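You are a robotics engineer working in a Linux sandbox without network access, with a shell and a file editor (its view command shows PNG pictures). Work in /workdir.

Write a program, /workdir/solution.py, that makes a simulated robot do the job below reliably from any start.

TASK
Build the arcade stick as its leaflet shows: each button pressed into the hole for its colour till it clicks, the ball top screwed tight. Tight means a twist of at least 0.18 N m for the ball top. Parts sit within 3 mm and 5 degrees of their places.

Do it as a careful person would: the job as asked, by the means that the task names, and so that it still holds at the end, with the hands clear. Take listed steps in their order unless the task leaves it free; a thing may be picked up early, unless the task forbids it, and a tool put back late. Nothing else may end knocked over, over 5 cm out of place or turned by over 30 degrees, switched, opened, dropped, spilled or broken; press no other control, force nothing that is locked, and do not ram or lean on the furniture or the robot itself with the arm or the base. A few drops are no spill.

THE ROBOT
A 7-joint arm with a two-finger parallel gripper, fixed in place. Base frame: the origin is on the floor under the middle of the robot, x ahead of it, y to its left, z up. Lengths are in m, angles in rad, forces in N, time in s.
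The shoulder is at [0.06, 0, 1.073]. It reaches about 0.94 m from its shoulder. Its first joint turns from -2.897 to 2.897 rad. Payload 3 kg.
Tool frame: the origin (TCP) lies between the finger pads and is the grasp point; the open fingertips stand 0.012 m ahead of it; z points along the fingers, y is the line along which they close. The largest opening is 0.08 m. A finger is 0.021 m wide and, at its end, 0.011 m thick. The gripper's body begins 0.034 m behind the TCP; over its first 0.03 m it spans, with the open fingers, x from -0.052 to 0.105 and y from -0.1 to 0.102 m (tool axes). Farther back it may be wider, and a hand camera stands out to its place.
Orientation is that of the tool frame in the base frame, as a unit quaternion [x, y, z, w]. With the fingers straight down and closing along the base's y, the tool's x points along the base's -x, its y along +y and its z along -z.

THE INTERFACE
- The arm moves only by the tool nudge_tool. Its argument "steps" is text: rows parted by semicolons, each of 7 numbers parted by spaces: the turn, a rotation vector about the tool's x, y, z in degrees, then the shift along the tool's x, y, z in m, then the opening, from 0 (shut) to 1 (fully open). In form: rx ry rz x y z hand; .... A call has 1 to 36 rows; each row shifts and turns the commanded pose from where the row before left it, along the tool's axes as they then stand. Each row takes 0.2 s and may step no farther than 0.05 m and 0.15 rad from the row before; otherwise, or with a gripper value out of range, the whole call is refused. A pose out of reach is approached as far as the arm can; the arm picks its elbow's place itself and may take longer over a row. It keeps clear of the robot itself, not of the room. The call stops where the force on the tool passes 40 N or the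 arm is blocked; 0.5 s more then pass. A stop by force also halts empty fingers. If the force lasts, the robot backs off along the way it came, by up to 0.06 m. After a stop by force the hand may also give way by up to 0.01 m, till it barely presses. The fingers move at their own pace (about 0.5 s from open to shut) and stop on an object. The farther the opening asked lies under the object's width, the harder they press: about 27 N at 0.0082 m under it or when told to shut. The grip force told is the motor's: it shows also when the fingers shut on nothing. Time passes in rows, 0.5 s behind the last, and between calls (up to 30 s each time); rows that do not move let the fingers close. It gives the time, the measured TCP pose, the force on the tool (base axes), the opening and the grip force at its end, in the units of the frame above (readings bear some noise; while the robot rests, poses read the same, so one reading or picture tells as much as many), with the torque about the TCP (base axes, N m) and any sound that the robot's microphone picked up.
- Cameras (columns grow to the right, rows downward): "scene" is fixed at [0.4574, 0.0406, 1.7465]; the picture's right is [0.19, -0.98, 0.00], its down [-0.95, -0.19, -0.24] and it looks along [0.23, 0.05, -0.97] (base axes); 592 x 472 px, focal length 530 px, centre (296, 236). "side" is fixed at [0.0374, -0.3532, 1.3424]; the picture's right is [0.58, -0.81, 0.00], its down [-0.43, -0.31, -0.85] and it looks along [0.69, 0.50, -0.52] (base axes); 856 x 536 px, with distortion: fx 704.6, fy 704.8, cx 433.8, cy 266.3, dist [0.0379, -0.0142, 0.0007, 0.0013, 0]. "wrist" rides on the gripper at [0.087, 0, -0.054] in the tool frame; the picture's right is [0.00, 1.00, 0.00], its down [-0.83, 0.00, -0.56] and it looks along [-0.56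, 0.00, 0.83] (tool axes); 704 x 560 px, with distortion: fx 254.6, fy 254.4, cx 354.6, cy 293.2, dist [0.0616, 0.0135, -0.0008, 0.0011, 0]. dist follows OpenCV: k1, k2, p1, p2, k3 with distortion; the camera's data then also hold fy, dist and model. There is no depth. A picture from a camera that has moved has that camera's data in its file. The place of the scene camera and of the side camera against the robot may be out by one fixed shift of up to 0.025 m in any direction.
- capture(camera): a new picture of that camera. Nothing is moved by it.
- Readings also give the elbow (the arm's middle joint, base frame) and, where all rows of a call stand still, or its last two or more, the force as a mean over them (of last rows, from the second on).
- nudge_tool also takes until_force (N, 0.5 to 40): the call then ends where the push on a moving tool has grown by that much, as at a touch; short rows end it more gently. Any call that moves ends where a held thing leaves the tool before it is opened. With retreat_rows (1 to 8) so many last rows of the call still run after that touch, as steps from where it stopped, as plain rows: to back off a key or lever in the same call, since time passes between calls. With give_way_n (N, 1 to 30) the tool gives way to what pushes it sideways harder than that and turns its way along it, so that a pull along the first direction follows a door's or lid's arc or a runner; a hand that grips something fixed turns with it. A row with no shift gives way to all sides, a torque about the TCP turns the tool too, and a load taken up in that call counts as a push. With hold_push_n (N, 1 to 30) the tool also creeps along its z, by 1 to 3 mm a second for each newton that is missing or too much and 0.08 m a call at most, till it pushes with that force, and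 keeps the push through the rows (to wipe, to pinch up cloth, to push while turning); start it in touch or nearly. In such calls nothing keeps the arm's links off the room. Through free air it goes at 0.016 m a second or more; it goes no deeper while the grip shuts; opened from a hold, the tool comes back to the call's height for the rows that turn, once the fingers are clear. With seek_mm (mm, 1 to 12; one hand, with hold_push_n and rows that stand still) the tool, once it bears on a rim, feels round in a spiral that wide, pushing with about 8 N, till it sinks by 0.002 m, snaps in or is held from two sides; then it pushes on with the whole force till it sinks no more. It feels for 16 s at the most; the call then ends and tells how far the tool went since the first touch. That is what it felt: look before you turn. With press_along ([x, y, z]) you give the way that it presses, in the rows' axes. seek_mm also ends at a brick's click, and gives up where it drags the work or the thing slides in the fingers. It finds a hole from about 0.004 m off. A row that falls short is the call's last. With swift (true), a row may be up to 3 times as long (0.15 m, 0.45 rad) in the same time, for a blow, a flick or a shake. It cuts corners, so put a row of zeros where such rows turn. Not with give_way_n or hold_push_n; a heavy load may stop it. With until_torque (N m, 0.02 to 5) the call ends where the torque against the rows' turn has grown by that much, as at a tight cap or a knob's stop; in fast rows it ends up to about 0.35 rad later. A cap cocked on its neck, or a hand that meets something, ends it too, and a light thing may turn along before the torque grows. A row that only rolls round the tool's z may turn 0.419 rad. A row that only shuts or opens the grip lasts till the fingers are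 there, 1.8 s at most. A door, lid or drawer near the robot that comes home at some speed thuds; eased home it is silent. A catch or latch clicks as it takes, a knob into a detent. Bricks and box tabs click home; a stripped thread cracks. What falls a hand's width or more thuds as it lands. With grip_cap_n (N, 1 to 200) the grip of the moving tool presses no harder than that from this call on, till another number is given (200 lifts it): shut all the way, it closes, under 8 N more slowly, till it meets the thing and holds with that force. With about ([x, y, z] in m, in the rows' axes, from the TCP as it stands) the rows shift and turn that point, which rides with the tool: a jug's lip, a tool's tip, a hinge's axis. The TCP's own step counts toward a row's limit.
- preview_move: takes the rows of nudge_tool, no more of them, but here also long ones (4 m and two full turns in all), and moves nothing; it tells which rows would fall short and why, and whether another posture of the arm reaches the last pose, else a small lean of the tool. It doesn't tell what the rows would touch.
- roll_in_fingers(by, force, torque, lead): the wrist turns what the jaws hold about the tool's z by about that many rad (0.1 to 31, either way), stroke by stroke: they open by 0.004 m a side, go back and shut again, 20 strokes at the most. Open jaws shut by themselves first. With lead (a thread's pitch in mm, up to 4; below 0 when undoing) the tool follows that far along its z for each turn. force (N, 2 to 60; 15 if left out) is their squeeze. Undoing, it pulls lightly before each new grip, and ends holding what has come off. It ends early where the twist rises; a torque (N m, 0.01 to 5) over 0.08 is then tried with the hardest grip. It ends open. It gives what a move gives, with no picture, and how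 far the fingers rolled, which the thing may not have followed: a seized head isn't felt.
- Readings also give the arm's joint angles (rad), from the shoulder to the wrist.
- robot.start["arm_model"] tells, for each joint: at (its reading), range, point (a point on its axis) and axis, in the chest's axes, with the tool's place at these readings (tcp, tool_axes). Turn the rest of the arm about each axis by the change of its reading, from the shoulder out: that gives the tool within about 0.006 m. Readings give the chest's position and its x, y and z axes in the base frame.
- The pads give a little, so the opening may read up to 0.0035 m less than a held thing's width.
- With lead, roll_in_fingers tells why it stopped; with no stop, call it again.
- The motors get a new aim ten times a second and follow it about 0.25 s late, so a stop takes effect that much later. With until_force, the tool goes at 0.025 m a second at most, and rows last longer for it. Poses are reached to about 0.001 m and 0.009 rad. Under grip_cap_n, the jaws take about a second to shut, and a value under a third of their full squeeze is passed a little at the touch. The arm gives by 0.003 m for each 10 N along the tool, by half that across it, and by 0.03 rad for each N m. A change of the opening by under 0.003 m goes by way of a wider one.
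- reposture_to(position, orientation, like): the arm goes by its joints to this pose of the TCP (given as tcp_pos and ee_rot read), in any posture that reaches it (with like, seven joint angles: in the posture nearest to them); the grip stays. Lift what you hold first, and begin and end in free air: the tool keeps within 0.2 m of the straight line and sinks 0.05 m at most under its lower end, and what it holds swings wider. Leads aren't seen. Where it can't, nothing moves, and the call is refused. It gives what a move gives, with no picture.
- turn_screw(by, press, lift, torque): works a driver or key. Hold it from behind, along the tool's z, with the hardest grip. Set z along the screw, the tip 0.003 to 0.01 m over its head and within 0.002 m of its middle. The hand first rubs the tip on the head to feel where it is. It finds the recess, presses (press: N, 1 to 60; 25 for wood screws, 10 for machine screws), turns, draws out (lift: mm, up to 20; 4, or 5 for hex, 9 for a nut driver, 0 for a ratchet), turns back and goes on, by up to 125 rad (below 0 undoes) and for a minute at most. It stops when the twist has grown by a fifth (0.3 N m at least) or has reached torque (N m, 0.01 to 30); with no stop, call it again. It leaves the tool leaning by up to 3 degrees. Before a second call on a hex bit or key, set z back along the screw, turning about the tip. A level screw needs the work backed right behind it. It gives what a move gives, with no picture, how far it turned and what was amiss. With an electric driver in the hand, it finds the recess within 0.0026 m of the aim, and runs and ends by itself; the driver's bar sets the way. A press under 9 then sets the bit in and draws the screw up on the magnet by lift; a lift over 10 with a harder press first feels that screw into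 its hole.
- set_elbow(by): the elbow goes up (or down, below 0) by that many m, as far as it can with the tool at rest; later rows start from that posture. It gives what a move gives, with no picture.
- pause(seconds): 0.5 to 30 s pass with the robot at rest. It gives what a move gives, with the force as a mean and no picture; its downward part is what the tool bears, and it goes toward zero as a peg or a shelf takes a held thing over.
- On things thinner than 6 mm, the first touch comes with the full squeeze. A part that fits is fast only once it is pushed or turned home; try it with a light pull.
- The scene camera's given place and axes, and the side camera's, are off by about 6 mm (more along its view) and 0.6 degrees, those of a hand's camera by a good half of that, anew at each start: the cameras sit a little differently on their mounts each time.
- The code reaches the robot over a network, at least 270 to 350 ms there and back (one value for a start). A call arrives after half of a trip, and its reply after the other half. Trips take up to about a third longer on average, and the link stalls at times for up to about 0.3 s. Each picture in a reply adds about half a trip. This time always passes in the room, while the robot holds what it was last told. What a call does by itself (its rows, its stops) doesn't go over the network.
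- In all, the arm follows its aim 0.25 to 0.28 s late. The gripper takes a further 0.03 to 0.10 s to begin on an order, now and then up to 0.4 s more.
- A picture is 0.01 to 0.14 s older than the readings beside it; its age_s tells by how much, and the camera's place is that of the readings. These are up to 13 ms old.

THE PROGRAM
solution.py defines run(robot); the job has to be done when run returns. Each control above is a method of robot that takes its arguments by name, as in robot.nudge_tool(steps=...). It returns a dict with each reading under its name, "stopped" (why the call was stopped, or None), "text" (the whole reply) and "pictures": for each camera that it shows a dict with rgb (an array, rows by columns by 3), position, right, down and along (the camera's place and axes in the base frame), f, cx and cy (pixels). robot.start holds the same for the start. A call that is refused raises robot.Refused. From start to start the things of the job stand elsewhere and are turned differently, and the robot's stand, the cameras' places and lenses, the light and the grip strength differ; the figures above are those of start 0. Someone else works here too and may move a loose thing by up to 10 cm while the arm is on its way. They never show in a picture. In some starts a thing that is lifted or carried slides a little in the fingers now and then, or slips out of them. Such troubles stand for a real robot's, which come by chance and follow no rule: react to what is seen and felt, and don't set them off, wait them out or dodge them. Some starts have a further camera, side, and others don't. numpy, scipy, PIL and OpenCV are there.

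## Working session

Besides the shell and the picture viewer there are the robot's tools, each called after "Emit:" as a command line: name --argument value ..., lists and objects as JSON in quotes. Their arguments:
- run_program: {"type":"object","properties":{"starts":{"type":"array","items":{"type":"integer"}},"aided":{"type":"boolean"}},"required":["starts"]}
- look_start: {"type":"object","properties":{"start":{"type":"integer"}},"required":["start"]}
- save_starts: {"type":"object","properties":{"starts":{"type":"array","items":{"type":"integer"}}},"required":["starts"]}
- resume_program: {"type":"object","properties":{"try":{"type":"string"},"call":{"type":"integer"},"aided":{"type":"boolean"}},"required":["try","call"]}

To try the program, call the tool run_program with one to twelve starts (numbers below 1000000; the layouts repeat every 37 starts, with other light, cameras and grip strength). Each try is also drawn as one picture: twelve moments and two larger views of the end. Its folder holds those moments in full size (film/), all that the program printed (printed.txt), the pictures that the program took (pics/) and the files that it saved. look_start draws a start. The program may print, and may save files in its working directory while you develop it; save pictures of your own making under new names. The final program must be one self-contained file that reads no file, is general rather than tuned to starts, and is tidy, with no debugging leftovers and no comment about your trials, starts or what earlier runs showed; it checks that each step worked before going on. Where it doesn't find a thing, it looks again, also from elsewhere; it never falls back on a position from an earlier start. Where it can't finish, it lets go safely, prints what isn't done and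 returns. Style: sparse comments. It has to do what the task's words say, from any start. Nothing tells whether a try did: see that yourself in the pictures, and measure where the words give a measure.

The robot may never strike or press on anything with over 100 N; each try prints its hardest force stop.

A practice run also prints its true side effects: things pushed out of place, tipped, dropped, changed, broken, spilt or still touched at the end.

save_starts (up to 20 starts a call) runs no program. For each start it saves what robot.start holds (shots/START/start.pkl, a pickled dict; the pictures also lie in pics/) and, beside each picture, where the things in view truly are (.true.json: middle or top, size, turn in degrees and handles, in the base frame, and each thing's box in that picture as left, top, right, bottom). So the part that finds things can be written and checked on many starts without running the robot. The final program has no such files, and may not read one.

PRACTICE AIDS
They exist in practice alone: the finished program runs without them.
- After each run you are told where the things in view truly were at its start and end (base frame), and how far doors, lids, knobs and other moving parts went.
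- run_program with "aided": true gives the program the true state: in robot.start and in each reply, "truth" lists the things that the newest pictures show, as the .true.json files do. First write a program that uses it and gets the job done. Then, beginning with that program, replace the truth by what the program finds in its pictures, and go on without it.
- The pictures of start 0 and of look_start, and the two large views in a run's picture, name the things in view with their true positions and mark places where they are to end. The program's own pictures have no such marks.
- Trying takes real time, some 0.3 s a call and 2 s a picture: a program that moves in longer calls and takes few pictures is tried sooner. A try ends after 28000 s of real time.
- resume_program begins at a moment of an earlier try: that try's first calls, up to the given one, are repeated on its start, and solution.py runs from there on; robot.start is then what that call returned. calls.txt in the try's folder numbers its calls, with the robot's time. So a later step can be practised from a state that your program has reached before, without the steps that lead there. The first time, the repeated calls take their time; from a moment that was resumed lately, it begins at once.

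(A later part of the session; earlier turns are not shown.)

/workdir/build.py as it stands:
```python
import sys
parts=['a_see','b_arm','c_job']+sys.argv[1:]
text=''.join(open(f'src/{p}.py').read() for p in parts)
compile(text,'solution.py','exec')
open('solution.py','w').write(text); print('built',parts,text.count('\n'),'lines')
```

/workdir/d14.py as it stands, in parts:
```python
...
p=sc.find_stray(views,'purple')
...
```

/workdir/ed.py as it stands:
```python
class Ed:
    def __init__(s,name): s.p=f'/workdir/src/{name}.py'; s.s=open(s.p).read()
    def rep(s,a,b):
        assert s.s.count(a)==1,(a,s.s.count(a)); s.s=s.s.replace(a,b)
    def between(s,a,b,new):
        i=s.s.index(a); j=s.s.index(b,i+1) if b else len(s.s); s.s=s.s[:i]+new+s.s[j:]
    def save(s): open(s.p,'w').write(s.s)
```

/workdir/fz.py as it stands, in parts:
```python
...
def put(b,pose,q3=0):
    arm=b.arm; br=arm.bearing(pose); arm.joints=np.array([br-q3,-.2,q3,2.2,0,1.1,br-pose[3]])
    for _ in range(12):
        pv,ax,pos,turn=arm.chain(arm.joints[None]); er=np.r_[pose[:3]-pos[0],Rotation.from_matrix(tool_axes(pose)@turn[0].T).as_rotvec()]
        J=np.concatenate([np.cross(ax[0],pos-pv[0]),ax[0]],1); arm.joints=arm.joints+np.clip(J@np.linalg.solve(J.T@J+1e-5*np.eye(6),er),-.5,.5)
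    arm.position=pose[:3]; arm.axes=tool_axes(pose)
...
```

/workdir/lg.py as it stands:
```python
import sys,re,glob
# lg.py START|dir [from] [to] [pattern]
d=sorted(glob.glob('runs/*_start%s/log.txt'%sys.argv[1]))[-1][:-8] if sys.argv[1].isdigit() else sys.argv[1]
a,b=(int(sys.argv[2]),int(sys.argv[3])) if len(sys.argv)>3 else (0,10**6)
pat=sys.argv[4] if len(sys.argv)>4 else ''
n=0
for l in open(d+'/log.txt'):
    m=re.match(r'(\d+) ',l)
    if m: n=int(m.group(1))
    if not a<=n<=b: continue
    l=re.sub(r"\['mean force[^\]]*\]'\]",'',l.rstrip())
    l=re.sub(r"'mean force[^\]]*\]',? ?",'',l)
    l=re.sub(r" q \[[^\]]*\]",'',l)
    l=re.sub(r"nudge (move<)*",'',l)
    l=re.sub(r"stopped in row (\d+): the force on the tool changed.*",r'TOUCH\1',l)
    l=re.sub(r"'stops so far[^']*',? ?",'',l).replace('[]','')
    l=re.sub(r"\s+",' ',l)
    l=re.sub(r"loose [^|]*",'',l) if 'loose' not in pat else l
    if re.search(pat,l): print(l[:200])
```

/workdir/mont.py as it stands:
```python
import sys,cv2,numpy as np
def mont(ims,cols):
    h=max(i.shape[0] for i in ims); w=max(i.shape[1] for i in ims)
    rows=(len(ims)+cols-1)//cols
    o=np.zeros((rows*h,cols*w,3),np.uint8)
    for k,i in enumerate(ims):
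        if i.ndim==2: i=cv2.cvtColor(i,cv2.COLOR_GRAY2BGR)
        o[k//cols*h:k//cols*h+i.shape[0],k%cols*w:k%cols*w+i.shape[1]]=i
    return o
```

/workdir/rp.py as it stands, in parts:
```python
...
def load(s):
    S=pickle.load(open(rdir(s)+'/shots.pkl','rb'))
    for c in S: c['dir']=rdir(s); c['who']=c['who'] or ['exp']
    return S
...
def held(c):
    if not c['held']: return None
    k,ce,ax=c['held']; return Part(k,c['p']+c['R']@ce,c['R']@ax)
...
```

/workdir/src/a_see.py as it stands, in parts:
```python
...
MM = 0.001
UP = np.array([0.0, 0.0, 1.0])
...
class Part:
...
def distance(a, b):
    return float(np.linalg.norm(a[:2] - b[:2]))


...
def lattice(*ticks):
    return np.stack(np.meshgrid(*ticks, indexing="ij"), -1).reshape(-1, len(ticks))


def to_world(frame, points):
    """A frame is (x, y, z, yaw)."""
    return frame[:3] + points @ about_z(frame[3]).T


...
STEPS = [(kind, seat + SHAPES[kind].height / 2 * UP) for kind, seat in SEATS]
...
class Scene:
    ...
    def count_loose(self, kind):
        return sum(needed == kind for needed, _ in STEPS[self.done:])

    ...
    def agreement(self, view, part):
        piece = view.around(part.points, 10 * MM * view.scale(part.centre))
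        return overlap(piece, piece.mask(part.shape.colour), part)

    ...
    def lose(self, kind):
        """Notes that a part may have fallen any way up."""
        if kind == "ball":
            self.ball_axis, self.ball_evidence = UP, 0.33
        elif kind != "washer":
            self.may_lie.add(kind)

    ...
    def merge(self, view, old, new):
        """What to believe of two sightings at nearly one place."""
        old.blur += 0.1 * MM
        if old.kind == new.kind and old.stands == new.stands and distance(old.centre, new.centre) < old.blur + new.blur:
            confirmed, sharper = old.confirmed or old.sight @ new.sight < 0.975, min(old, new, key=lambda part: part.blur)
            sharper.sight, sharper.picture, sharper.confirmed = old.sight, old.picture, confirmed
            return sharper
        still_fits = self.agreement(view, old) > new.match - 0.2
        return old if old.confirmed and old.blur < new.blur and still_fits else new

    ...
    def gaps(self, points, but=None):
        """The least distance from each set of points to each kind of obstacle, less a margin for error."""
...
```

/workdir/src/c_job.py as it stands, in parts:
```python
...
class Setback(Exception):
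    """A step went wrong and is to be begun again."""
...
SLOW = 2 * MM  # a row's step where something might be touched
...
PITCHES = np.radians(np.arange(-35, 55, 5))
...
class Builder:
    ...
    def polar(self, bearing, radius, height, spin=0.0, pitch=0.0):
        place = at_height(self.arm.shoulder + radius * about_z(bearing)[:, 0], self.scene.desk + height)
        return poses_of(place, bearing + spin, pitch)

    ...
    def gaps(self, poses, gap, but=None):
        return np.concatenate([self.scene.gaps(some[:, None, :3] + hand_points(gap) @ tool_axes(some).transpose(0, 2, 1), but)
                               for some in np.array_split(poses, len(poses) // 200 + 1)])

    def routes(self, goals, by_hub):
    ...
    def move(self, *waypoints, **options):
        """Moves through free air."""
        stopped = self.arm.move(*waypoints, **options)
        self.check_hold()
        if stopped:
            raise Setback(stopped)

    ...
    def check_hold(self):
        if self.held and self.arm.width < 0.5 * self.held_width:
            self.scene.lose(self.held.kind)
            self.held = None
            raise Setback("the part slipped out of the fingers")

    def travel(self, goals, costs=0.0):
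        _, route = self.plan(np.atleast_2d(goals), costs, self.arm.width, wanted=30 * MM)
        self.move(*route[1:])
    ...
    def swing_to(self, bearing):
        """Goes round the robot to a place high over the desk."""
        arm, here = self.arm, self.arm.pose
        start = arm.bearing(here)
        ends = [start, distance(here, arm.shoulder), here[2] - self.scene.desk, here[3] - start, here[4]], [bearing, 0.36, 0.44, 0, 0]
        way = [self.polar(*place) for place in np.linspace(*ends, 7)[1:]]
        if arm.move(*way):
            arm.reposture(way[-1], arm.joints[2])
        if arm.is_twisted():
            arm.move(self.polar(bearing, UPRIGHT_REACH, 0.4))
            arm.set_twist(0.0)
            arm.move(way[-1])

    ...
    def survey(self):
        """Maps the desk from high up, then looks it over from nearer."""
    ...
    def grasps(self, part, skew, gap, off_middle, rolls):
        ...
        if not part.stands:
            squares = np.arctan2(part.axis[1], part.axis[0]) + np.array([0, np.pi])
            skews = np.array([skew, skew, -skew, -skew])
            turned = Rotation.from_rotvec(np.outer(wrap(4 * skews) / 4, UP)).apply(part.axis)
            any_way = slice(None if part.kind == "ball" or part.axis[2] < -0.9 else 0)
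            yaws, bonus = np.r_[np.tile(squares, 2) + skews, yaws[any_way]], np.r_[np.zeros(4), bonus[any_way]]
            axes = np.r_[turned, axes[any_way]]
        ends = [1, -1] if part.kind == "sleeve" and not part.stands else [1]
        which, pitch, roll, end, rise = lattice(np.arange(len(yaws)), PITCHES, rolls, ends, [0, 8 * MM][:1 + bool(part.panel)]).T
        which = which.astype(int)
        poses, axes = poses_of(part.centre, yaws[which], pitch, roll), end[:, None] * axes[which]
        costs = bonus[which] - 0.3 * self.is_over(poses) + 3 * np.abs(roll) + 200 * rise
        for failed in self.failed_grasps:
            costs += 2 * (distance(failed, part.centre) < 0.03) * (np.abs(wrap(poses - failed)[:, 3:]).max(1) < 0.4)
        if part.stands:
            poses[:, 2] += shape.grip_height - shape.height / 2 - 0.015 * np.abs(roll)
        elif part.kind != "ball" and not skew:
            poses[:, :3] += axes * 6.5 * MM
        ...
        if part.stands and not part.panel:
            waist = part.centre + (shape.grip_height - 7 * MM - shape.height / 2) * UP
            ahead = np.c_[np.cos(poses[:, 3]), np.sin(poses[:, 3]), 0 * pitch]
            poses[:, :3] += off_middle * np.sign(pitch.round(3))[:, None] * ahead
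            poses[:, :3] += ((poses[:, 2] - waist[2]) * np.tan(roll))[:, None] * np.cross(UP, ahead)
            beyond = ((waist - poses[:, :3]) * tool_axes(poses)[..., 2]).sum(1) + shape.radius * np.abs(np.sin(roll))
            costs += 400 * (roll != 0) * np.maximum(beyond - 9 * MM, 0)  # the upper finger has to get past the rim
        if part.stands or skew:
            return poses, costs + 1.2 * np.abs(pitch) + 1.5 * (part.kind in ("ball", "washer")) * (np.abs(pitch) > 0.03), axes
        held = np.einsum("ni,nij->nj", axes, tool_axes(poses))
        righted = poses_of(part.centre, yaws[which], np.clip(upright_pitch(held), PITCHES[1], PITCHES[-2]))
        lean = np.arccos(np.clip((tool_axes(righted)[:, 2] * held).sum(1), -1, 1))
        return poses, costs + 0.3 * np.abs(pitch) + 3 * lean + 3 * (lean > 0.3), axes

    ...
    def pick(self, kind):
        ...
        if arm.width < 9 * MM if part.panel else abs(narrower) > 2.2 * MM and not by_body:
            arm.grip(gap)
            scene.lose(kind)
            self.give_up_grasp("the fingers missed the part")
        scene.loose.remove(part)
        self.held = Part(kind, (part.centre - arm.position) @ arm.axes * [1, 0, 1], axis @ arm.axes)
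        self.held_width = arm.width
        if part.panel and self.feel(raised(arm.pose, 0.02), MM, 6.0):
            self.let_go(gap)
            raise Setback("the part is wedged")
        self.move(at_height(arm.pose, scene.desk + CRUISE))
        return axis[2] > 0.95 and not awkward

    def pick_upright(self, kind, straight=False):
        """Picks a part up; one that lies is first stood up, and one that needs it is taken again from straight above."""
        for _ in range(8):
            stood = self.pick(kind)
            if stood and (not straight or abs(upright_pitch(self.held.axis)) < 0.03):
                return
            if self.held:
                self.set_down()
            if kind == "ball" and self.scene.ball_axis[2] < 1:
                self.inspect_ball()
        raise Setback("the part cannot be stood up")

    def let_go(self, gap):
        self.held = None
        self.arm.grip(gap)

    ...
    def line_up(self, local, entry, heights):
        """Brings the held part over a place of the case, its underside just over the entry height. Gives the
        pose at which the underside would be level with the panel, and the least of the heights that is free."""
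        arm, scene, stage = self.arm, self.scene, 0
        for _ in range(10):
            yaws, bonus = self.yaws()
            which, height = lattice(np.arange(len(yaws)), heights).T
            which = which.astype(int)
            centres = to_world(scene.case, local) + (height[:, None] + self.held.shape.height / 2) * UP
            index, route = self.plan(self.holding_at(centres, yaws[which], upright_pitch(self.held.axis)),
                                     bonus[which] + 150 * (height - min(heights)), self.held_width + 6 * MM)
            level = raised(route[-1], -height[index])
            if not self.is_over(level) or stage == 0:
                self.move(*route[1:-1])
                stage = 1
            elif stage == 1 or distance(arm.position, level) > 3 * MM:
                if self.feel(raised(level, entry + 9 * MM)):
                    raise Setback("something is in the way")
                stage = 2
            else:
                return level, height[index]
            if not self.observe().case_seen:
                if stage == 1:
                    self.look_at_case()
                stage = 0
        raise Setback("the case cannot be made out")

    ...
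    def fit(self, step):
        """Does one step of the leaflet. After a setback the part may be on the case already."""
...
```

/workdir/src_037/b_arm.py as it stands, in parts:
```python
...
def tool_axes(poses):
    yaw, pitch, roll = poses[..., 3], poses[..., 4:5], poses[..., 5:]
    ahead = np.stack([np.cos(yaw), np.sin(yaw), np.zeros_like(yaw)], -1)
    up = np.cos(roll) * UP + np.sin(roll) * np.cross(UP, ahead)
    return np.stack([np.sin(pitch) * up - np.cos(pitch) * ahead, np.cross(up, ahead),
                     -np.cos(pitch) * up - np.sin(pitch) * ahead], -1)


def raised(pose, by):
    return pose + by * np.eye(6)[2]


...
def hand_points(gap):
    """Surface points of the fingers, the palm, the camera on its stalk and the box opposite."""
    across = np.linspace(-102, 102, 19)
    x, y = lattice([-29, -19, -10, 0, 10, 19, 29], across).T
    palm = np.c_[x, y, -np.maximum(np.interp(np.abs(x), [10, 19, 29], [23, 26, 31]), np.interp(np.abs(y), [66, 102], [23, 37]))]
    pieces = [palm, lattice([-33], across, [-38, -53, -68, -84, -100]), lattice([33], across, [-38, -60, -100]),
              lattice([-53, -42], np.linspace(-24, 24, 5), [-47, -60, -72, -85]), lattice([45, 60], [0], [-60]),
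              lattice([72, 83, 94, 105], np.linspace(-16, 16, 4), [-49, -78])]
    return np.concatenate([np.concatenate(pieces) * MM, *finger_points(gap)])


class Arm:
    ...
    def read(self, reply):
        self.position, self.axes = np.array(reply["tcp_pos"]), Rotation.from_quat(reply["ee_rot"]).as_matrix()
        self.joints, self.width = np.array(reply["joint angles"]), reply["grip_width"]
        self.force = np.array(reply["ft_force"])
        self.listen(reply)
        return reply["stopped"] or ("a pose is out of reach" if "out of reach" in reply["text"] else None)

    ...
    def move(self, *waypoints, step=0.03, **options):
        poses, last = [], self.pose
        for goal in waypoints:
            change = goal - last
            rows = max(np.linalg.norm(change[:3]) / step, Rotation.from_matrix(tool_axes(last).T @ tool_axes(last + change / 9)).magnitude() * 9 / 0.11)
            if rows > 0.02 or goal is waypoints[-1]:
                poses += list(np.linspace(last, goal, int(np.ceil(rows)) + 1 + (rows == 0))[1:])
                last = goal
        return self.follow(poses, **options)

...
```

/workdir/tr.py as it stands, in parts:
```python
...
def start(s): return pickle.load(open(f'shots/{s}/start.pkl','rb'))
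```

```bash
cd /workdir; python lg.py 152 45 135 'SETBACK|EXAMINE|STRAY|pick<|let_go<|press_home|seek|in hand' | cut -c1-170 | head -40; echo; python lg.py 166 175 470 'SETBACK|EXAMINE|STRAY|pick<|let_go<set' | cut -c1-130 | grep -v "^[0-9]* \(set_e\|repos\)" | head -50; python - <<'E'
from rp import *
S=load(183)
for c in S[105:108]:
    a=[a for a in c['truth'] if a['name'].startswith('dust')]
    if a: print((np.array(a[0]['centre'])-c['p'])@c['R']*1000, a[0]['tilt'])
print(S[105]['state'])
E
```

```text
!!!! SETBACK DROP start desk
 STRAY start None
 EXAMINE start lies err[ 0.5 0.5 -0.5] tilt83
86 pick<pick_upright<bring t287 rows 2 [635.8 101.3 767.6] F [0.5, 0.4, -1.0] Mz -0.02 w25.7 
 in hand [-8.6 0.3 11.3] believed [ 0.3 -0. 14.9]
 in hand [-8.2 0.3 12.1] believed [ 0.3 -0. 14.9]
93 seek<insert<bring t324 rows 2 [512. 228.7 816.4] F [1.2, 1.4, 1.9] Mz -0.01 w25.7 ['the tool went since the first touch: [0.0062, 0.0015, -0.0033]']
94 let_go<insert<bring t325 rows 2 [511. 229.2 815. ] F [0.1, 0.1, 0.2] Mz -0.04 w31.5 
96 press_home t329 rows 4 [506.8 227.5 833.2] F [-0.2, 0.2, 0.3] Mz -0.01 w0.1 
97 feel<press_home t332 rows 33 [506.7 227.6 827.8] F [1.2, 0.7, 1.0] Mz 0.01 w0.1 ["TOUCH9
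98 press_home t333 rows 3 [507.3 227.3 842.9] F [-0.6, 0.2, -0.1] Mz -0.03 w0.1 
!!!! SETBACK the button does not click
 STRAY start None
117 pick<pick_upright<bring t403 rows 2 [505.8 227.2 806.3] F [0.2, 0.3, 0.3] Mz 0.01 w25.9 
 in hand [-4.2 0.6 3.1] believed [1.5 0. 6. ]
125 let_go<set_down<pick_upright t445 rows 2 [632.5 98.1 758.9] F [0.3, -0.7, -1.0] Mz -0.02 w33.5 
 EXAMINE start lies err[ 1.3 0. -0.5] tilt83

178 pick<pick_upright<bring t630 rows 2 [151.4 596. 766.9] F [0.0, -0.5, 1.2] Mz 0.0 w31.6 
!!!! SETBACK the part slipped out of the fingers
 STRAY yellow None
 EXAMINE yellow stands err[-0.1 0. 0.3] tilt0
206 pick<pick_upright<bring t732 rows 2 [173.5 726.8 767.3] F [0.1, 0.4, 0.2] Mz -0.03 w31.8 
215 let_go<set_down<pick_upright t773 rows 2 [ 90.1 543.2 767. ] F [0.5, -0.7, -0.1] Mz -0.01 w39.7 
 EXAMINE yellow stands err[-0.2 -0.2 0.3] tilt0
226 pick<pick_upright<bring t813 rows 2 [ 87.6 547.6 767.5] F [0.6, -0.1, -0.2] Mz -0.01 w31.3 
244 pick<pick_upright<bring t884 rows 2 [202.4 669.6 767.5] F [-0.4, 0.0, 0.2] Mz -0.02 w31.4 
 EXAMINE yellow lies err[ 0.1 1. -0.9] tilt138
266 pick<pick_upright<bring t966 rows 2 [130.1 641.2 755.7] F [-0.3, -0.2, 0.7] Mz 0.0 w31.4 
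267 pick<pick_upright<bring t967 rows 2 [130. 641.2 755.7] F [0.5, 0.7, 0.2] Mz 0.0 w36.6 
!!!! SETBACK the fingers missed the part
 STRAY yellow None
 EXAMINE yellow stands err[-0.1 0.2 -3.7] tilt137
320 pick<pick_upright<bring t1176 rows 2 [129.1 641. 767.8] F [0.8, 0.6, -0.7] Mz -0.04 w34.0 
321 pick<pick_upright<bring t1177 rows 2 [129.1 641. 767.8] F [0.9, -0.1, 0.1] Mz -0.02 w43.5 
!!!! SETBACK the fingers missed the part
 STRAY yellow None
 EXAMINE yellow undecided err[-0.6 0.6 -3.7] tilt139
361 pick<pick_upright<bring t1328 rows 2 [123.5 648.3 758.8] F [0.5, 0.4, -0.1] Mz -0.02 w31.1 
370 let_go<set_down<pick_upright t1372 rows 2 [137.8 587.4 757.6] F [0.3, 0.0, -0.2] Mz -0.03 w39.2 
 EXAMINE yellow stands err[-1. 0.2 0.3] tilt180
383 pick<pick_upright<bring t1414 rows 2 [137. 587. 766.4] F [0.5, -0.4, 1.0] Mz -0.02 w28.2 
384 pick<pick_upright<bring t1416 rows 2 [136.9 587. 766.3] F [0.1, -0.3, -0.1] Mz -0.01 w44.2 
391 pick<pick_upright<bring t1444 rows 2 [137.1 586.6 759.9] F [0.6, 0.9, -0.1] Mz -0.01 w31.1 
400 let_go<set_down<pick_upright t1490 rows 2 [264.5 554.1 762.6] F [0.5, 0.2, -0.1] Mz -0.02 w39.0 
 EXAMINE yellow lies err[-0.8 -0.1 0.1] tilt83
419 pick<pick_upright<bring t1559 rows 2 [262.6 552.3 756.2] F [0.2, 0.1, -0.3] Mz 0.02 w31.4 
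426 let_go<set_down<pick_upright t1594 rows 2 [133.6 573.5 756.2] F [0.0, 0.0, -0.2] Mz -0.01 w39.5 
 EXAMINE yellow lies err[-0.8 0.4 0.1] tilt83
445 pick<pick_upright<bring t1667 rows 2 [133.8 577.5 758.5] F [0.9, -0.1, 0.3] Mz 0.01 w31.5 
!!!! SETBACK the part slipped out of the fingers
 STRAY yellow None
 EXAMINE yellow stands err[-0.2 -0.6 0.3] tilt0
[ 1.3 -0.5 25.2] 90
[ 1.2  0.2 25.8] 90
[ 1.1 -0.6 25.3] 90
{'correction': array([-0., -0.,  0.,  0.,  0.,  0.]), 'edge_bias': np.float64(0.4493585770789503), 'white': array([1., 1., 1.], dtype=float32), 'desk': np.float64(0.7402032562984233), 'case': array([ 0.5, -0.1,  0.8,  3.9]), 'stand': array([ 0.7, -0. ,  0.8,  0.6]), 'done': 10, 'may_lie': {'start', 'sleeve'}}
```

Emit:
save_starts --starts '[183]'

```text
shots/183: start.pkl, pics/000_scene.true.json, pics/000_wrist.true.json, pics/000_side.true.json
```

```bash
cd /workdir; python lg.py 152 60 86 'LOOK|EXAMINE|loose|plan' | cut -c1-190 | grep -v NOPLAN | tail -24
```

```text
 case True [442.1 194.7 793.3] [ 1.1 -0.3] loose st91L pu97 te95 ye97 ye93 pu93 or95 te99 wa96 or96 sl87 ba99 sl72L? sl70L? | near start [634.5 101.5 752.5] err[ 0.5 0.5 -0.5] tilt83
 plan [639.5 105.5 757.8] spin 208 pitch -30 legs 4 gaps [99 50 8 14 1 37 99 29 99 99]
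70 LOOK #29 ['close_in', 'pick'] cpu61
 case DOUBT [442.1 194.7 793.3] [ 1.1 -0.3] loose st91L pu97 te95 ye97 ye93 pu93 or95 te99 wa96 or96 sl87 ba99 sl72L? sl70L? | near start [634.5 101.5 752.5] err[ 0.5 0.5 -0.5] tilt83
 plan [639.5 105.5 757.8] spin 208 pitch -30 legs 4 gaps [99 50 8 14 1 37 99 29 99 99]
 plan [442.1 194.7 979.7] spin -0 pitch 0 legs 4 gaps [99 99 99 99 99 99 99 99 99 99]
73 LOOK #30 ['view_from_above', 'look_at_case'] cpu63
 case True [441.7 195. 793.3] [0.7 0. ] loose ba99 or95 ye93 ye97 te95 or96 te99 pu93 pu97 st90? wa96 sl87 sl72L? sl70L?
 plan [631.9 103. 939.7] spin -0 pitch 0 legs 4 gaps [99 99 70 99 99 99 99 99 99 99]
75 LOOK #31 ['view_from_above', 'find'] cpu65
 case True [441.7 194.7 793.3] [ 0.7 -0.3] loose ye97 pu93 sl87 ba99 or95 ye97 te95 or96 te99 pu97 st90? wa96 sl72L? sl70L? | near start [631.9 103. 752.7] err[-2.1 2. -0.3] tilt83
 plan [631.9 103. 939.7] spin 60 pitch 30 legs 4 gaps [99 99 78 99 99 99 99 99 99 99]
77 LOOK #32 ['view_from_above', 'find'] cpu66
 case True [441.1 194.5 793.3] [ 0.1 -0.5] loose ye96 pu93 sl87 ba99 or95 ye97 te95 or96 te99 pu97 st90? wa96 sl72L? sl70L? | near start [631.9 103. 752.7] err[-2.1 2. -0.3] tilt83
 plan [631.9 103. 939.7] spin 180 pitch 30 legs 4 gaps [99 99 74 99 99 99 99 99 99 99]
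79 LOOK #33 ['view_from_above', 'find'] cpu68
 case True [442.2 194.6 793.3] [ 1.2 -0.4] loose or95 ye94 pu93 st92 ba80? sl87 ba99 ye97 te95 or96 te99 pu97 wa96 sl72L? sl70L? | near start [635.8 101.2 752.7] err[ 1.8 0.2 -0.3] tilt83
 plan [635.8 101.2 766.2] spin 180 pitch 0 legs 4 gaps [99 19 28 41 13 39 99 40 99 99]
81 LOOK #34 ['close_in', 'pick'] cpu70
 case True [442.2 194.7 793.3] [ 1.2 -0.3] loose ye94 st92 or95 pu93 ba80? sl87 ba99 ye97 te95 or96 te99 pu97 wa96 sl72L? sl70L? | near start [635.8 101.2 752.7] err[ 1.8 0.2 -0.3] tilt83
 plan [635.8 101.2 766.2] spin 180 pitch 0 legs 4 gaps [99 19 28 41 13 38 99 40 99 99]
84 LOOK #35 ['close_in', 'pick'] cpu72
 case False [442.2 194.7 793.3] [ 1.2 -0.3] loose st89 ye94 or95 pu93 ba80? sl87 ba99 ye97 te95 or96 te99 pu97 wa96 sl72L? sl70L? | near start [636. 101.8 752.7] err[ 2. 0.8 -0.3] tilt83
 plan [636. 101.8 766.2] spin 180 pitch 0 legs 4 gaps [99 19 27 41 13 38 99 40 99 99]
```

```bash
cd /workdir; cat > e2.py <<'E'
from ed import Ed
e=Ed('a_see')
e.rep('''        still_fits = self.agreement(view, old) > new.match - 0.2
''','''        unmoved = old.kind == new.kind and old.blur < 1.5 * MM and distance(old.centre, new.centre) < 5 * MM
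        still_fits = unmoved or self.agreement(view, old) > new.match - 0.2
''')
e.save()
e=Ed('c_job')
e.rep('''            self.scene.lose(self.held.kind)
            self.held = None
            raise Setback("the part slipped out of the fingers")
''','''            self.scene.lose(self.held.kind)
            caught_on_edge = self.held.kind == "washer" and self.arm.width > 0.4 * MM
            self.held = Part("washer", np.zeros(3), np.array([0, 1.0, 0])) if caught_on_edge else None
            self.held_width = self.arm.width
            raise Setback("the part slipped")
''')
e.rep('''        self.let_go(gap)
        self.move(raised(arm.pose, 0.03), step=0.01)
''','''        self.let_go(gap)
        if part.kind == "washer" and not placed.stands:  # it is tipped off its edge
            self.move(arm.pose + np.pad(0.015 * arm.axes[:, 1], (0, 3)), step=SLOW)
        self.move(raised(arm.pose, 0.03), step=0.01)
''')
e.rep('''        for _ in range(8):
            try:
                if reason:''','''        for _ in range(12):
            try:
                if reason:''')
e.rep('''        for _ in range(8):
            stood =''','''        for _ in range(10):
            stood =''')
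e.rep('''        return np.concatenate([self.scene.gaps(some[:, None, :3] + hand_points(gap) @ tool_axes(some).transpose(0, 2, 1), but)
                               for some in np.array_split(poses, len(poses) // 200 + 1)])
''','''        batches = np.array_split(poses, len(poses) // 200 + 1)
        hands = (some[:, None, :3] + hand_points(gap) @ tool_axes(some).transpose(0, 2, 1) for some in batches)
        return np.concatenate([self.scene.gaps(points, but) for points in hands])
''')
e.rep('''        ends = [start, distance(here, arm.shoulder), here[2] - self.scene.desk, here[3] - start, here[4]], [bearing, 0.36, 0.44, 0, 0]
        way = [self.polar(*place) for place in np.linspace(*ends, 7)[1:]]
''','''        first = [start, distance(here, arm.shoulder), here[2] - self.scene.desk, here[3] - start, here[4]]
        way = [self.polar(*place) for place in np.linspace(first, [bearing, 0.36, 0.44, 0, 0], 7)[1:]]
''')
e.rep('''        which, pitch, roll, end, rise = lattice(np.arange(len(yaws)), PITCHES, rolls, ends, [0, 8 * MM][:1 + bool(part.panel)]).T
''','''        rises = [0, 8 * MM] if part.panel else [0]
        which, pitch, roll, end, rise = lattice(np.arange(len(yaws)), PITCHES, rolls, ends, rises).T
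''')
e.rep('''            return poses, costs + 1.2 * np.abs(pitch) + 1.5 * (part.kind in ("ball", "washer")) * (np.abs(pitch) > 0.03), axes
''','''            costs += 1.5 * (part.kind in ("ball", "washer")) * (np.abs(pitch) > 0.03)
            return poses, costs + 1.2 * np.abs(pitch), axes
''')
e.save()
e=Ed('b_arm')
e.rep('''    palm = np.c_[x, y, -np.maximum(np.interp(np.abs(x), [10, 19, 29], [23, 26, 31]), np.interp(np.abs(y), [66, 102], [23, 37]))]
''','''    back = np.maximum(np.interp(np.abs(x), [10, 19, 29], [23, 26, 31]), np.interp(np.abs(y), [66, 102], [23, 37]))
    palm = np.c_[x, y, -back]
''')
e.rep('''            rows = max(np.linalg.norm(change[:3]) / step, Rotation.from_matrix(tool_axes(last).T @ tool_axes(last + change / 9)).magnitude() * 9 / 0.11)
''','''            turn = 9 * Rotation.from_matrix(tool_axes(last).T @ tool_axes(last + change / 9)).magnitude()
            rows = max(np.linalg.norm(change[:3]) / step, turn / 0.11)
''')
e.rep('''        self.force = np.array(reply["ft_force"])
''','')
e.save()
E
python e2.py; grep -n "\.force" src/[abc]_*.py
python - <<'E'
from rp import *
S=load(183); st=S[105]['state']; start=pickle.load(open('shots/183/start.pkl','rb'))
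lit=lambda a:np.asarray(a,float).tolist()
open('src/exp3.py','w').write(f'''
LIMIT, TMAX = 8, [3000]
MODEL = { {k:lit(v) for k,v in start['arm_model'].items() if k in ('at','range','point','axis','tcp','tool_axes')} }
_init3 = Builder.__init__
def init3(b, robot):
    robot.start = dict(robot.start, arm_model=MODEL); _init3(b, robot)
Builder.__init__ = init3
def build(b):
    sc = b.scene; b.arm.gap = 0.0
    sc.correction, sc.edge_bias, sc.white, sc.desk = np.array({lit(st['correction'])}), {float(st['edge_bias'])}, np.array({lit(st['white'])}), {float(st['desk'])}
    sc.case, sc.stand, sc.done = np.array({lit(st['case'])}), np.array({lit(st['stand'])}), 10
    b.survey()
    b.held, b.held_width = Part('washer', np.array([0, 0, .006]), -UP), .038
    _bring = b.bring
    def bring(step):
        b.bring = _bring; b.check_hold()
    b.bring = bring
    while sc.done < len(STEPS):
        b.fit(sc.done); sc.done += 1
Builder.build = build
''')
E
python build.py dbg exp3; sed -n 379,384p runs/039_start183/calls.txt | cut -c1-120
```

```text
built ['a_see', 'b_arm', 'c_job', 'dbg', 'exp3'] 1991 lines
379 1459.7 s nudge_tool
380 1461.9 s nudge_tool
381 1465.7 s nudge_tool
382 1467.2 s nudge_tool
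383 1467.6 s capture
384 1471.8 s nudge_tool
```

Emit:
resume_program --try "039_start183" --call 381 --aided true

```text
start 183: the program ran to its end; ended at 2054 s after 174 calls; force stops 2, the hardest at 40 N; side effects: none; picture: runs/041_start183/film.png
truly, at the start (base frame, m): arcade stick case middle [0.45, -0.136, 0.786], turned -137.0 degrees; shaft sleeve middle [0.642, -0.053, 0.747], turned 30.0 degrees; dust washer middle [0.736, -0.046, 0.763], turned -146.0 degrees; arcade button middle [0.667, -0.234, 0.753], turned 172.0 degrees; arcade button middle [0.486, 0.083, 0.753], turned -131.0 degrees; arcade button middle [0.79, 0.115, 0.753], turned 8.0 degrees; arcade button middle [0.66, 0.068, 0.753], turned 121.0 degrees; arcade button middle [0.554, 0.138, 0.753], turned 137.0 degrees; arcade button middle [0.754, -0.158, 0.753], turned 70.0 degrees; arcade button middle [0.604, -0.197, 0.753], turned -163.0 degrees; arcade button middle [0.89, 0.016, 0.753], turned -143.0 degrees; small start button middle [0.595, -0.027, 0.753], turned 118.0 degrees; ball top middle [0.697, 0.216, 0.756], turned 30.0 degrees
truly, at the end (base frame, m): arcade stick case middle [0.45, -0.136, 0.786], turned -137.0 degrees; shaft sleeve middle [0.507, -0.073, 0.808], turned 59.0 degrees; dust washer middle [0.62, 0.103, 0.741], turned -120.0 degrees; arcade button middle [0.39, -0.165, 0.799], turned 174.0 degrees; arcade button middle [0.438, -0.175, 0.789], turned -132.0 degrees; arcade button middle [0.431, -0.109, 0.789], turned 62.0 degrees; arcade button middle [0.416, -0.142, 0.789], turned 122.0 degrees; arcade button middle [0.412, -0.2, 0.789], turned 36.0 degrees; arcade button middle [0.381, -0.22, 0.789], turned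 102.0 degrees; arcade button middle [0.453, -0.142, 0.789], turned -164.0 degrees; arcade button middle [0.89, 0.016, 0.753], turned -143.0 degrees; small start button middle [0.52, -0.163, 0.799], turned 18.0 degrees; ball top middle [0.697, 0.216, 0.756], turned 30.0 degrees; memory stick middle [0.33, -0.304, 0.769], turned -135.0 degrees; thumb nut middle [0.244, -0.216, 0.762], turned -135.0 degrees; thumb nut middle [0.218, -0.241, 0.762], turned -135.0 degrees
again@19: the part slipped
again@44: the fingers met something
again@63: the fingers met something
again@83: the fingers met something
again@106: the fingers missed the part
again@127: the fingers met something
again@150: the fingers missed the part
again@173: the fingers missed the part
Stopped: too many setbacks for practice.
Not done: washer, ball
calls 174 pics 60 simt 2053.6 cpu 163
```

```bash
cd /workdir; python lg.py 183 17 66 | grep -v "LOOK\|travel\|repos\|rise<" | cut -c1-175 | head -70; python lg.py 183 98 106 | grep -v "LOOK\|travel\|repos\|rise<" | cut -c1-175
```

```text
 case True [ 450.4 -135.6 793.8] [0.4 0.4] 
 plan [744.8 -32.9 960.2] spin -0 pitch 0 legs 4 gaps [88 99 99 99 99 99 99 99 99 99]
 case False [ 450.4 -135.6 793.8] [0.4 0.4] 
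!!!! SETBACK the part slipped
 in hand [ 1. 0.2 26.4] believed [0. 0. 0.]
 case False [ 450.4 -135.6 793.8] [0.4 0.4] 
 plan [ 570.1 -177.1 1040.2] spin 0 pitch 0 legs 4 gaps [99 99 99 99 99 99 99 99 99 99]
 plan [ 450.4 -135.6 980.2] spin 0 pitch 0 legs 4 gaps [99 99 99 99 99 99 99 99 99 99]
 in hand [ 1.2 0. 25.7] believed [0. 0. 0.]
 case True [ 450.5 -135.7 793.8] [0.5 0.3] 
 plan [625.7 88. 760.2] spin 6 pitch 0 legs 4 gaps [99 99 99 99 7 55 99 37 99 56]
26 set_down t1522 rows 13 [625.8 88.2 881.4] F [0.1, 0.0, -0.3] Mz 0.01 w1.3 
 in hand [ 0.9 0.4 26.5] believed [0. 0. 0.]
 case False [ 450.5 -135.7 793.8] [0.5 0.3] 
 plan [625.7 88. 760.2] spin 6 pitch 0 legs 4 gaps [99 99 99 99 7 55 99 37 99 56]
28 feel<set_down t1536 rows 36 [625. 88.8 815.2] F [-0.9, 0.0, 0.7] Mz -0.01 w1.3 
29 feel<set_down t1540 rows 27 [625.6 87.6 785.7] F [-0.8, -0.5, 0.9] Mz -0.04 w1.3 ["TOUCH17
30 let_go<set_down<recover t1541 rows 2 [625.5 87.5 785.6] F [0.2, 0.2, 0.2] Mz 0.01 w8.7 
31 set_down t1544 rows 10 [621.5 102.9 785.3] F [-1.0, -0.7, 0.5] Mz 0.02 w8.7 
32 set_down t1546 rows 6 [621.9 101.6 815.7] F [-0.3, 0.0, 0.3] Mz 0.01 w8.7 
 case False [ 450.5 -135.7 793.8] [0.5 0.3] | near washer [620.8 103.7 741.2] err[0.8 0.7 0.2] tilt0
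 plan [ 450.5 -135.7 950.2] spin -60 pitch 0 legs 4 gaps [99 99 99 99 99 99 99 99 99 99]
 case True [ 450.8 -135.9 793.8] [0.8 0.1] 
 plan [ 450.8 -135.9 950.2] spin 60 pitch 0 legs 4 gaps [99 99 99 99 99 99 99 99 99 99]
 case True [ 450.5 -136.2 793.8] [ 0.5 -0.2] 
 plan [ 450.5 -136.2 950.2] spin 180 pitch 0 legs 4 gaps [99 99 99 99 99 99 99 99 99 99]
 case True [ 450.6 -136.1 793.8] [ 0.6 -0.1] 
 STRAY washer [100.2 -25.1 -10.9] [ 360.5 -186.5 782.9] match 0.62 tilt 0 err[-259.5 -289.5 41.9] tilt0
 plan [ 360.5 -186.5 816.3] spin 192 pitch 0 legs 4 gaps [99 46 99 99 63 99 1 8 82 99]
40 close_in t1576 rows 7 [ 359.1 -187.7 881.3] F [0.8, 0.4, 0.0] Mz 0.01 w54.7 
 case True [ 450.4 -135.9 793.8] [0.4 0.1] | near washer [ 360.5 -186.5 782.9] err[-259.5 -289.5 41.9] tilt0
 plan [ 360.5 -186.5 816.3] spin 192 pitch 0 legs 4 gaps [99 46 99 99 63 99 1 8 82 99]
42 feel<close_in t1585 rows 21 [ 361.3 -186.3 847.5] F [0.5, 0.0, -0.4] Mz 0.01 w54.7 
 case True [ 449.9 -135.6 793.8] [-0.1 0.4] | near washer [ 360.5 -186.5 782.9] err[-259.5 -289.5 41.9] tilt0
 plan [ 360.5 -186.5 816.3] spin 192 pitch 0 legs 4 gaps [99 46 99 99 63 99 1 8 82 99]
44 feel<close_in t1594 rows 24 [ 360. -187.2 821. ] F [-0.9, -0.1, 1.2] Mz 0.05 w54.8 ["TOUCH21
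!!!! SETBACK the fingers met something
 case True [ 450.3 -135.8 793.8] [0.3 0.2] | near washer [ 360.5 -186.5 782.9] err[-259.5 -289.5 41.9] tilt0
 plan [ 570. -177.4 1040.2] spin 0 pitch 0 legs 4 gaps [99 99 99 99 99 99 99 99 99 99]
 plan [ 450.3 -135.8 980.2] spin 0 pitch 0 legs 4 gaps [99 99 99 99 99 99 99 99 99 99]
 case True [ 450.6 -136. 793.8] [0.6 0. ] 
 plan [ 450.6 -136. 950.2] spin -60 pitch 0 legs 4 gaps [99 99 99 99 99 99 99 99 99 99]
 case True [ 450.8 -136. 793.8] [0.8 0. ] 
 plan [ 450.8 -136. 950.2] spin 60 pitch 0 legs 4 gaps [99 99 99 99 99 99 99 99 99 99]
 case True [ 450.4 -136. 793.8] [ 0.4 -0. ] 
 plan [ 450.4 -136. 950.2] spin 180 pitch 0 legs 4 gaps [99 99 99 99 99 99 99 99 99 99]
 case True [ 450.7 -136.1 793.8] [ 0.7 -0.1] 
 STRAY washer [100.4 -25. -11.6] [ 360.5 -186.7 782.2] match 0.62 tilt 0 err[-259.5 -289.7 41.2] tilt0
 plan [ 570. -177.5 1040.2] spin 0 pitch 0 legs 4 gaps [99 99 99 99 99 99 99 99 99 99]
 plan [ 360.5 -186.7 816.3] spin 13 pitch 0 legs 4 gaps [99 46 99 99 63 99 1 8 83 99]
59 close_in t1648 rows 11 [ 359.7 -186.3 883.4] F [0.8, 0.5, -0.7] Mz -0.04 w54.8 
 case True [ 450.5 -135.8 793.8] [0.5 0.2] | near washer [ 360.5 -186.7 782.2] err[-259.5 -289.7 41.2] tilt0
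 plan [ 360.5 -186.7 816.3] spin 13 pitch 0 legs 4 gaps [99 46 99 99 63 99 1 8 83 99]
61 feel<close_in t1656 rows 22 [ 361. -186.8 841.9] F [-0.3, 0.1, 0.0] Mz 0.0 w54.8 
 case True [ 450.8 -135.9 793.8] [0.8 0.1] | near washer [ 360.5 -186.7 782.2] err[-259.5 -289.7 41.2] tilt0
 plan [ 360.5 -186.7 816.3] spin 13 pitch 0 legs 4 gaps [99 46 99 99 63 99 1 8 83 99]
63 feel<close_in t1664 rows 21 [ 360.9 -186.5 821.1] F [-0.9, 0.4, 0.4] Mz 0.01 w54.8 ["TOUCH18
!!!! SETBACK the fingers met something
 case True [ 450.5 -135.8 793.8] [0.5 0.2] | near washer [ 360.5 -186.7 782.2] err[-259.5 -289.7 41.2] tilt0
 plan [ 570. -177.4 1040.2] spin 0 pitch 0 legs 4 gaps [99 99 99 99 99 99 99 99 99 99]
 plan [ 360.6 -186.6 816.3] spin 39 pitch 0 legs 4 gaps [99 52 99 99 63 99 1 8 99 99]
99 close_in t1789 rows 11 [ 359.8 -186.3 879.6] F [-0.4, 0.5, -0.5] Mz 0.02 w54.8 
 case True [ 450.4 -135.8 793.8] [0.4 0.2] | near washer [ 360.6 -186.6 781.5] err[-259.4 -289.6 40.5] tilt0
 plan [ 360.6 -186.6 816.3] spin 39 pitch 0 legs 4 gaps [99 52 99 99 63 99 1 8 99 99]
101 feel<close_in t1799 rows 20 [ 361. -186.9 847.4] F [0.2, 0.2, -0.3] Mz 0.0 w54.8 
 case True [ 450.2 -135.9 793.8] [0.2 0.1] | near washer [ 360.6 -186.6 781.5] err[-259.4 -289.6 40.5] tilt0
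 plan [ 360.6 -186.6 816.3] spin 39 pitch 0 legs 4 gaps [99 52 99 99 63 99 1 8 99 99]
103 feel<close_in t1808 rows 24 [ 359.9 -186.4 816.7] F [0.4, -0.1, -0.2] Mz 0.0 w54.8 
104 feel<pick t1811 rows 36 [ 360.3 -186.8 814.4] F [-1.0, -0.4, 1.3] Mz -0.07 w54.8 ["TOUCH10
105 pick<pick_upright<bring t1813 rows 2 [ 360.3 -186.8 814.4] F [-0.4, 1.1, 0.6] Mz 0.01 w0.0 
106 pick<pick_upright<bring t1814 rows 2 [ 360.4 -186.8 814.4] F [-0.3, -0.1, -0.3] Mz 0.05 w55.1 
!!!! SETBACK the fingers missed the part
```

```bash
cd /workdir; cat > e2.py <<'E'
from ed import Ed
e=Ed('c_job')
e.rep('''        place = to_world(scene.case, local)
        if isinstance(trouble, Misfit):
''','''        place = to_world(scene.case, local)
        plain = [part for part in scene.loose if part.kind == kind and part.confirmed and part.match > 0.85]
        if isinstance(trouble, Misfit):
''')
e.rep('''        elif not stray or np.linalg.norm(stray.centre - place) < (14 * MM if kind == "ball" else 6 * MM):
            return False
''','''        elif not stray or sum(part.match > stray.match for part in plain) >= scene.count_loose(kind):
            return False
        elif np.linalg.norm(stray.centre - place) < (14 * MM if kind == "ball" else 6 * MM):
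            return False
''')
e.save()
E
python e2.py; python build.py dbg exp3; python lg.py 183 30 40 loose | cut -c1-150
```

```text
built ['a_see', 'b_arm', 'c_job', 'dbg', 'exp3'] 1994 lines
 case False [ 450.5 -135.7 793.8] [0.5 0.3] loose wa91? ba98 | near washer [620.8 103.7 741.2] err[0.8 0.7 0.2] tilt0
 case True [ 450.8 -135.9 793.8] [0.8 0.1] loose wa91? ba98
 case True [ 450.5 -136.2 793.8] [ 0.5 -0.2] loose wa91? ba98
 case True [ 450.6 -136.1 793.8] [ 0.6 -0.1] loose wa91? ba98
```

```bash
cd /workdir; python - <<'E'
from ed import Ed
e=Ed('c_job')
e.rep('''        plain = [part for part in scene.loose if part.kind == kind and part.confirmed and part.match > 0.85]
''','')
e.rep('''        elif not stray or sum(part.match > stray.match for part in plain) >= scene.count_loose(kind):
            return False
        elif np.linalg.norm(stray.centre - place) < (14 * MM if kind == "ball" else 6 * MM):
            return False
''','''        elif not stray or np.linalg.norm(stray.centre - place) < (14 * MM if kind == "ball" else 6 * MM):
            return False
        elif sum(part.kind == kind and part.match > max(stray.match, 0.85) for part in scene.loose) >= scene.count_loose(kind):
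            return False  # all of its kind show more plainly on the desk
''')
e.rep('''        elif sum(part.kind == kind and part.match > max(stray.match, 0.85) for part in scene.loose) >= scene.count_loose(kind):
''','''        elif sum(p.kind == kind and p.match > max(stray.match, 0.85) for p in scene.loose) >= scene.count_loose(kind):
''')
e.save()
E
python build.py dbg exp3
```

```text
built ['a_see', 'b_arm', 'c_job', 'dbg', 'exp3'] 1993 lines
```

Emit:
resume_program --try "039_start183" --call 381 --aided true

```text
start 183: the program ran to its end; ended at 1961 s after 119 calls; force stops 0; side effects: none; picture: runs/042_start183/film.png
truly, at the start (base frame, m): arcade stick case middle [0.45, -0.136, 0.786], turned -137.0 degrees; shaft sleeve middle [0.642, -0.053, 0.747], turned 30.0 degrees; dust washer middle [0.736, -0.046, 0.763], turned -146.0 degrees; arcade button middle [0.667, -0.234, 0.753], turned 172.0 degrees; arcade button middle [0.486, 0.083, 0.753], turned -131.0 degrees; arcade button middle [0.79, 0.115, 0.753], turned 8.0 degrees; arcade button middle [0.66, 0.068, 0.753], turned 121.0 degrees; arcade button middle [0.554, 0.138, 0.753], turned 137.0 degrees; arcade button middle [0.754, -0.158, 0.753], turned 70.0 degrees; arcade button middle [0.604, -0.197, 0.753], turned -163.0 degrees; arcade button middle [0.89, 0.016, 0.753], turned -143.0 degrees; small start button middle [0.595, -0.027, 0.753], turned 118.0 degrees; ball top middle [0.697, 0.216, 0.756], turned 30.0 degrees
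truly, at the end (base frame, m): arcade stick case middle [0.45, -0.136, 0.786], turned -137.0 degrees; shaft sleeve middle [0.507, -0.073, 0.808], turned 55.0 degrees; dust washer middle [0.507, -0.073, 0.795], turned -125.0 degrees; arcade button middle [0.39, -0.165, 0.799], turned 173.0 degrees; arcade button middle [0.438, -0.175, 0.789], turned -132.0 degrees; arcade button middle [0.432, -0.109, 0.789], turned 62.0 degrees; arcade button middle [0.417, -0.142, 0.789], turned 122.0 degrees; arcade button middle [0.412, -0.2, 0.789], turned 36.0 degrees; arcade button middle [0.381, -0.22, 0.789], turned 102.0 degrees; arcade button middle [0.453, -0.142, 0.789], turned -164.0 degrees; arcade button middle [0.89, 0.016, 0.753], turned -143.0 degrees; small start button middle [0.52, -0.163, 0.799], turned 18.0 degrees; ball top middle [0.507, -0.072, 0.838], turned 66.0 degrees; peg stand middle [0.741, -0.044, 0.753], turned -146.0 degrees; memory stick middle [0.33, -0.304, 0.769], turned -135.0 degrees; thumb nut middle [0.244, -0.216, 0.762], turned -135.0 degrees
again@25: the part is not seen in its place
The arcade stick is built.
calls 119 pics 40 simt 1960.6 cpu 88
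```

```bash
cd /workdir; python lg.py 183 1 3 | cut -c1-150; python lg.py 183 16 70 | grep -v "LOOK\|repos\|rise<\|plan\|case True" | cut -c1-165 | head -40
```

```text
1 survey<build t1447 rows 8 [ 505.7 -69.3 1041.5] F [0.5, 0.8, 0.6] Mz 0.01 w37.7 
2 swing_to<survey t1450 rows 14 [ 319.5 -250.1 1181.9] F [-0.2, 0.1, 0.5] Mz 0.02 w37.7 
3 LOOK #0 ['survey', 'build'] cpu1
16 travel t1489 rows 14 [ 322.7 -105.4 959.9] F [-0.5, 0.8, 0.4] Mz 0.0 w37.7 
18 travel t1497 rows 18 [745.5 -32.7 961.2] F [0.5, -0.4, 0.0] Mz 0.02 w37.7 
 case False [ 450.2 -135.4 793.8] [0.2 0.6] 
20 travel t1503 rows 12 [504.6 -73. 928.6] F [-0.4, 0.6, 0.3] Mz 0.04 w37.7 
 in hand [ 0.6 -0.3 3.5] believed [0. 0. 6.]
22 travel t1509 rows 14 [508.1 -72.4 931.2] F [0.3, 0.4, -0.2] Mz 0.04 w37.7 
 in hand [0.3 0.3 4. ] believed [0. 0. 6.]
24 travel t1516 rows 23 [506.2 -72.3 929.9] F [0.6, -0.5, -0.5] Mz 0.0 w37.7 
 in hand [-0.1 0.6 3.3] believed [0. 0. 6.]
!!!! SETBACK the part is not seen in its place
 in hand [-0.1 0.6 3.4] believed [0. 0. 6.]
28 travel t1528 rows 34 [ 569.8 -177.9 1039.9] F [0.3, -0.5, 0.3] Mz -0.02 w37.7 
30 travel t1532 rows 8 [ 450.1 -135.3 979.7] F [-0.6, -0.6, 0.3] Mz -0.01 w37.7 
 in hand [0.1 0.1 3.8] believed [0. 0. 6.]
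32 set_down t1540 rows 13 [631.3 87.1 879.4] F [-0.7, 0.5, 0.0] Mz 0.0 w37.7 
 in hand [1. 0.1 3.7] believed [0. 0. 6.]
34 feel<set_down t1552 rows 36 [626.6 88.1 818.6] F [-0.2, -0.4, -0.4] Mz 0.01 w37.7 
35 feel<set_down t1559 rows 29 [628.7 86.9 762.6] F [0.8, -0.6, -0.1] Mz -0.01 w37.7 
36 feel<set_down t1563 rows 16 [628.4 88.5 755.9] F [-1.0, 0.0, 0.5] Mz 0.03 w37.7 
37 let_go<set_down<recover t1564 rows 2 [628.4 88.4 756. ] F [-0.4, 0.2, 0.4] Mz 0.04 w46.2 
38 set_down t1567 rows 10 [628.6 103.5 755.8] F [-0.1, 1.0, 1.9] Mz 0.0 w46.1 
39 set_down t1569 rows 6 [628.4 103.6 785.7] F [-0.3, 0.9, 0.4] Mz -0.01 w46.2 
 case DOUBT [ 450.9 -136.1 793.8] [ 0.9 -0.1] | near washer [624. 100.2 741.2] err[-0. 0.2 0.2] tilt0
41 travel t1577 rows 21 [ 451.9 -134.5 952.2] F [0.1, 0.3, 0.0] Mz -0.01 w46.2 
43 travel t1584 rows 23 [ 448.8 -137.1 950.4] F [0.4, 1.0, -0.2] Mz 0.03 w46.2 
45 travel t1592 rows 23 [ 450.3 -135.4 950.2] F [-0.2, 0.7, 0.9] Mz 0.01 w46.2 
 STRAY washer [100.2 -25.2 -11.2] [ 360.6 -186.4 782.6] match 0.62 tilt 0 err[-263.4 -286.4 41.6] tilt0
47 travel t1602 rows 31 [506.2 -72.4 930.9] F [-0.6, 0.1, -0.8] Mz 0.0 w46.2 
49 travel t1607 rows 14 [507.9 -72.2 930.2] F [-0.5, 0.4, 0.0] Mz 0.02 w46.2 
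51 travel t1615 rows 23 [506. -73.5 930.5] F [0.3, 1.1, -0.3] Mz 0.01 w46.2 
53 close_in t1620 rows 10 [623. 100.6 878.8] F [-0.8, 0.4, -1.1] Mz -0.01 w50.8 
55 feel<close_in t1631 rows 36 [622.1 100.2 813.4] F [-0.5, 0.7, -0.2] Mz 0.01 w50.8 
56 feel<close_in t1635 rows 17 [624.8 99.7 783.6] F [-0.2, -0.3, 0.0] Mz -0.01 w50.8 
 case DOUBT [ 451. -136.6 793.8] [ 1. -0.6] | near washer [623.6 99.8 741.2] err[-0.4 -0.2 0.2] tilt0
58 travel t1647 rows 36 [ 455.6 -130.5 976.6] F [0.9, 0.8, 0.5] Mz 0.01 w50.8 
59 travel t1648 rows 4 [ 450.5 -136.7 979.7] F [0.3, -0.3, -0.6] Mz 0.0 w50.8 
61 close_in t1654 rows 13 [624.3 100. 879.6] F [-0.2, -0.3, 0.8] Mz 0.01 w50.8 
 case False [ 450.6 -135.8 793.8] [0.6 0.2] | near washer [623.8 100.1 741.2] err[-0.2 0.1 0.2] tilt0
63 feel<close_in t1666 rows 36 [624. 98.9 814. ] F [-0.8, -0.2, 0.3] Mz 0.01 w50.8 
64 feel<close_in t1670 rows 17 [623.9 100.3 783.7] F [0.3, 0.5, 0.4] Mz -0.01 w50.8 
```

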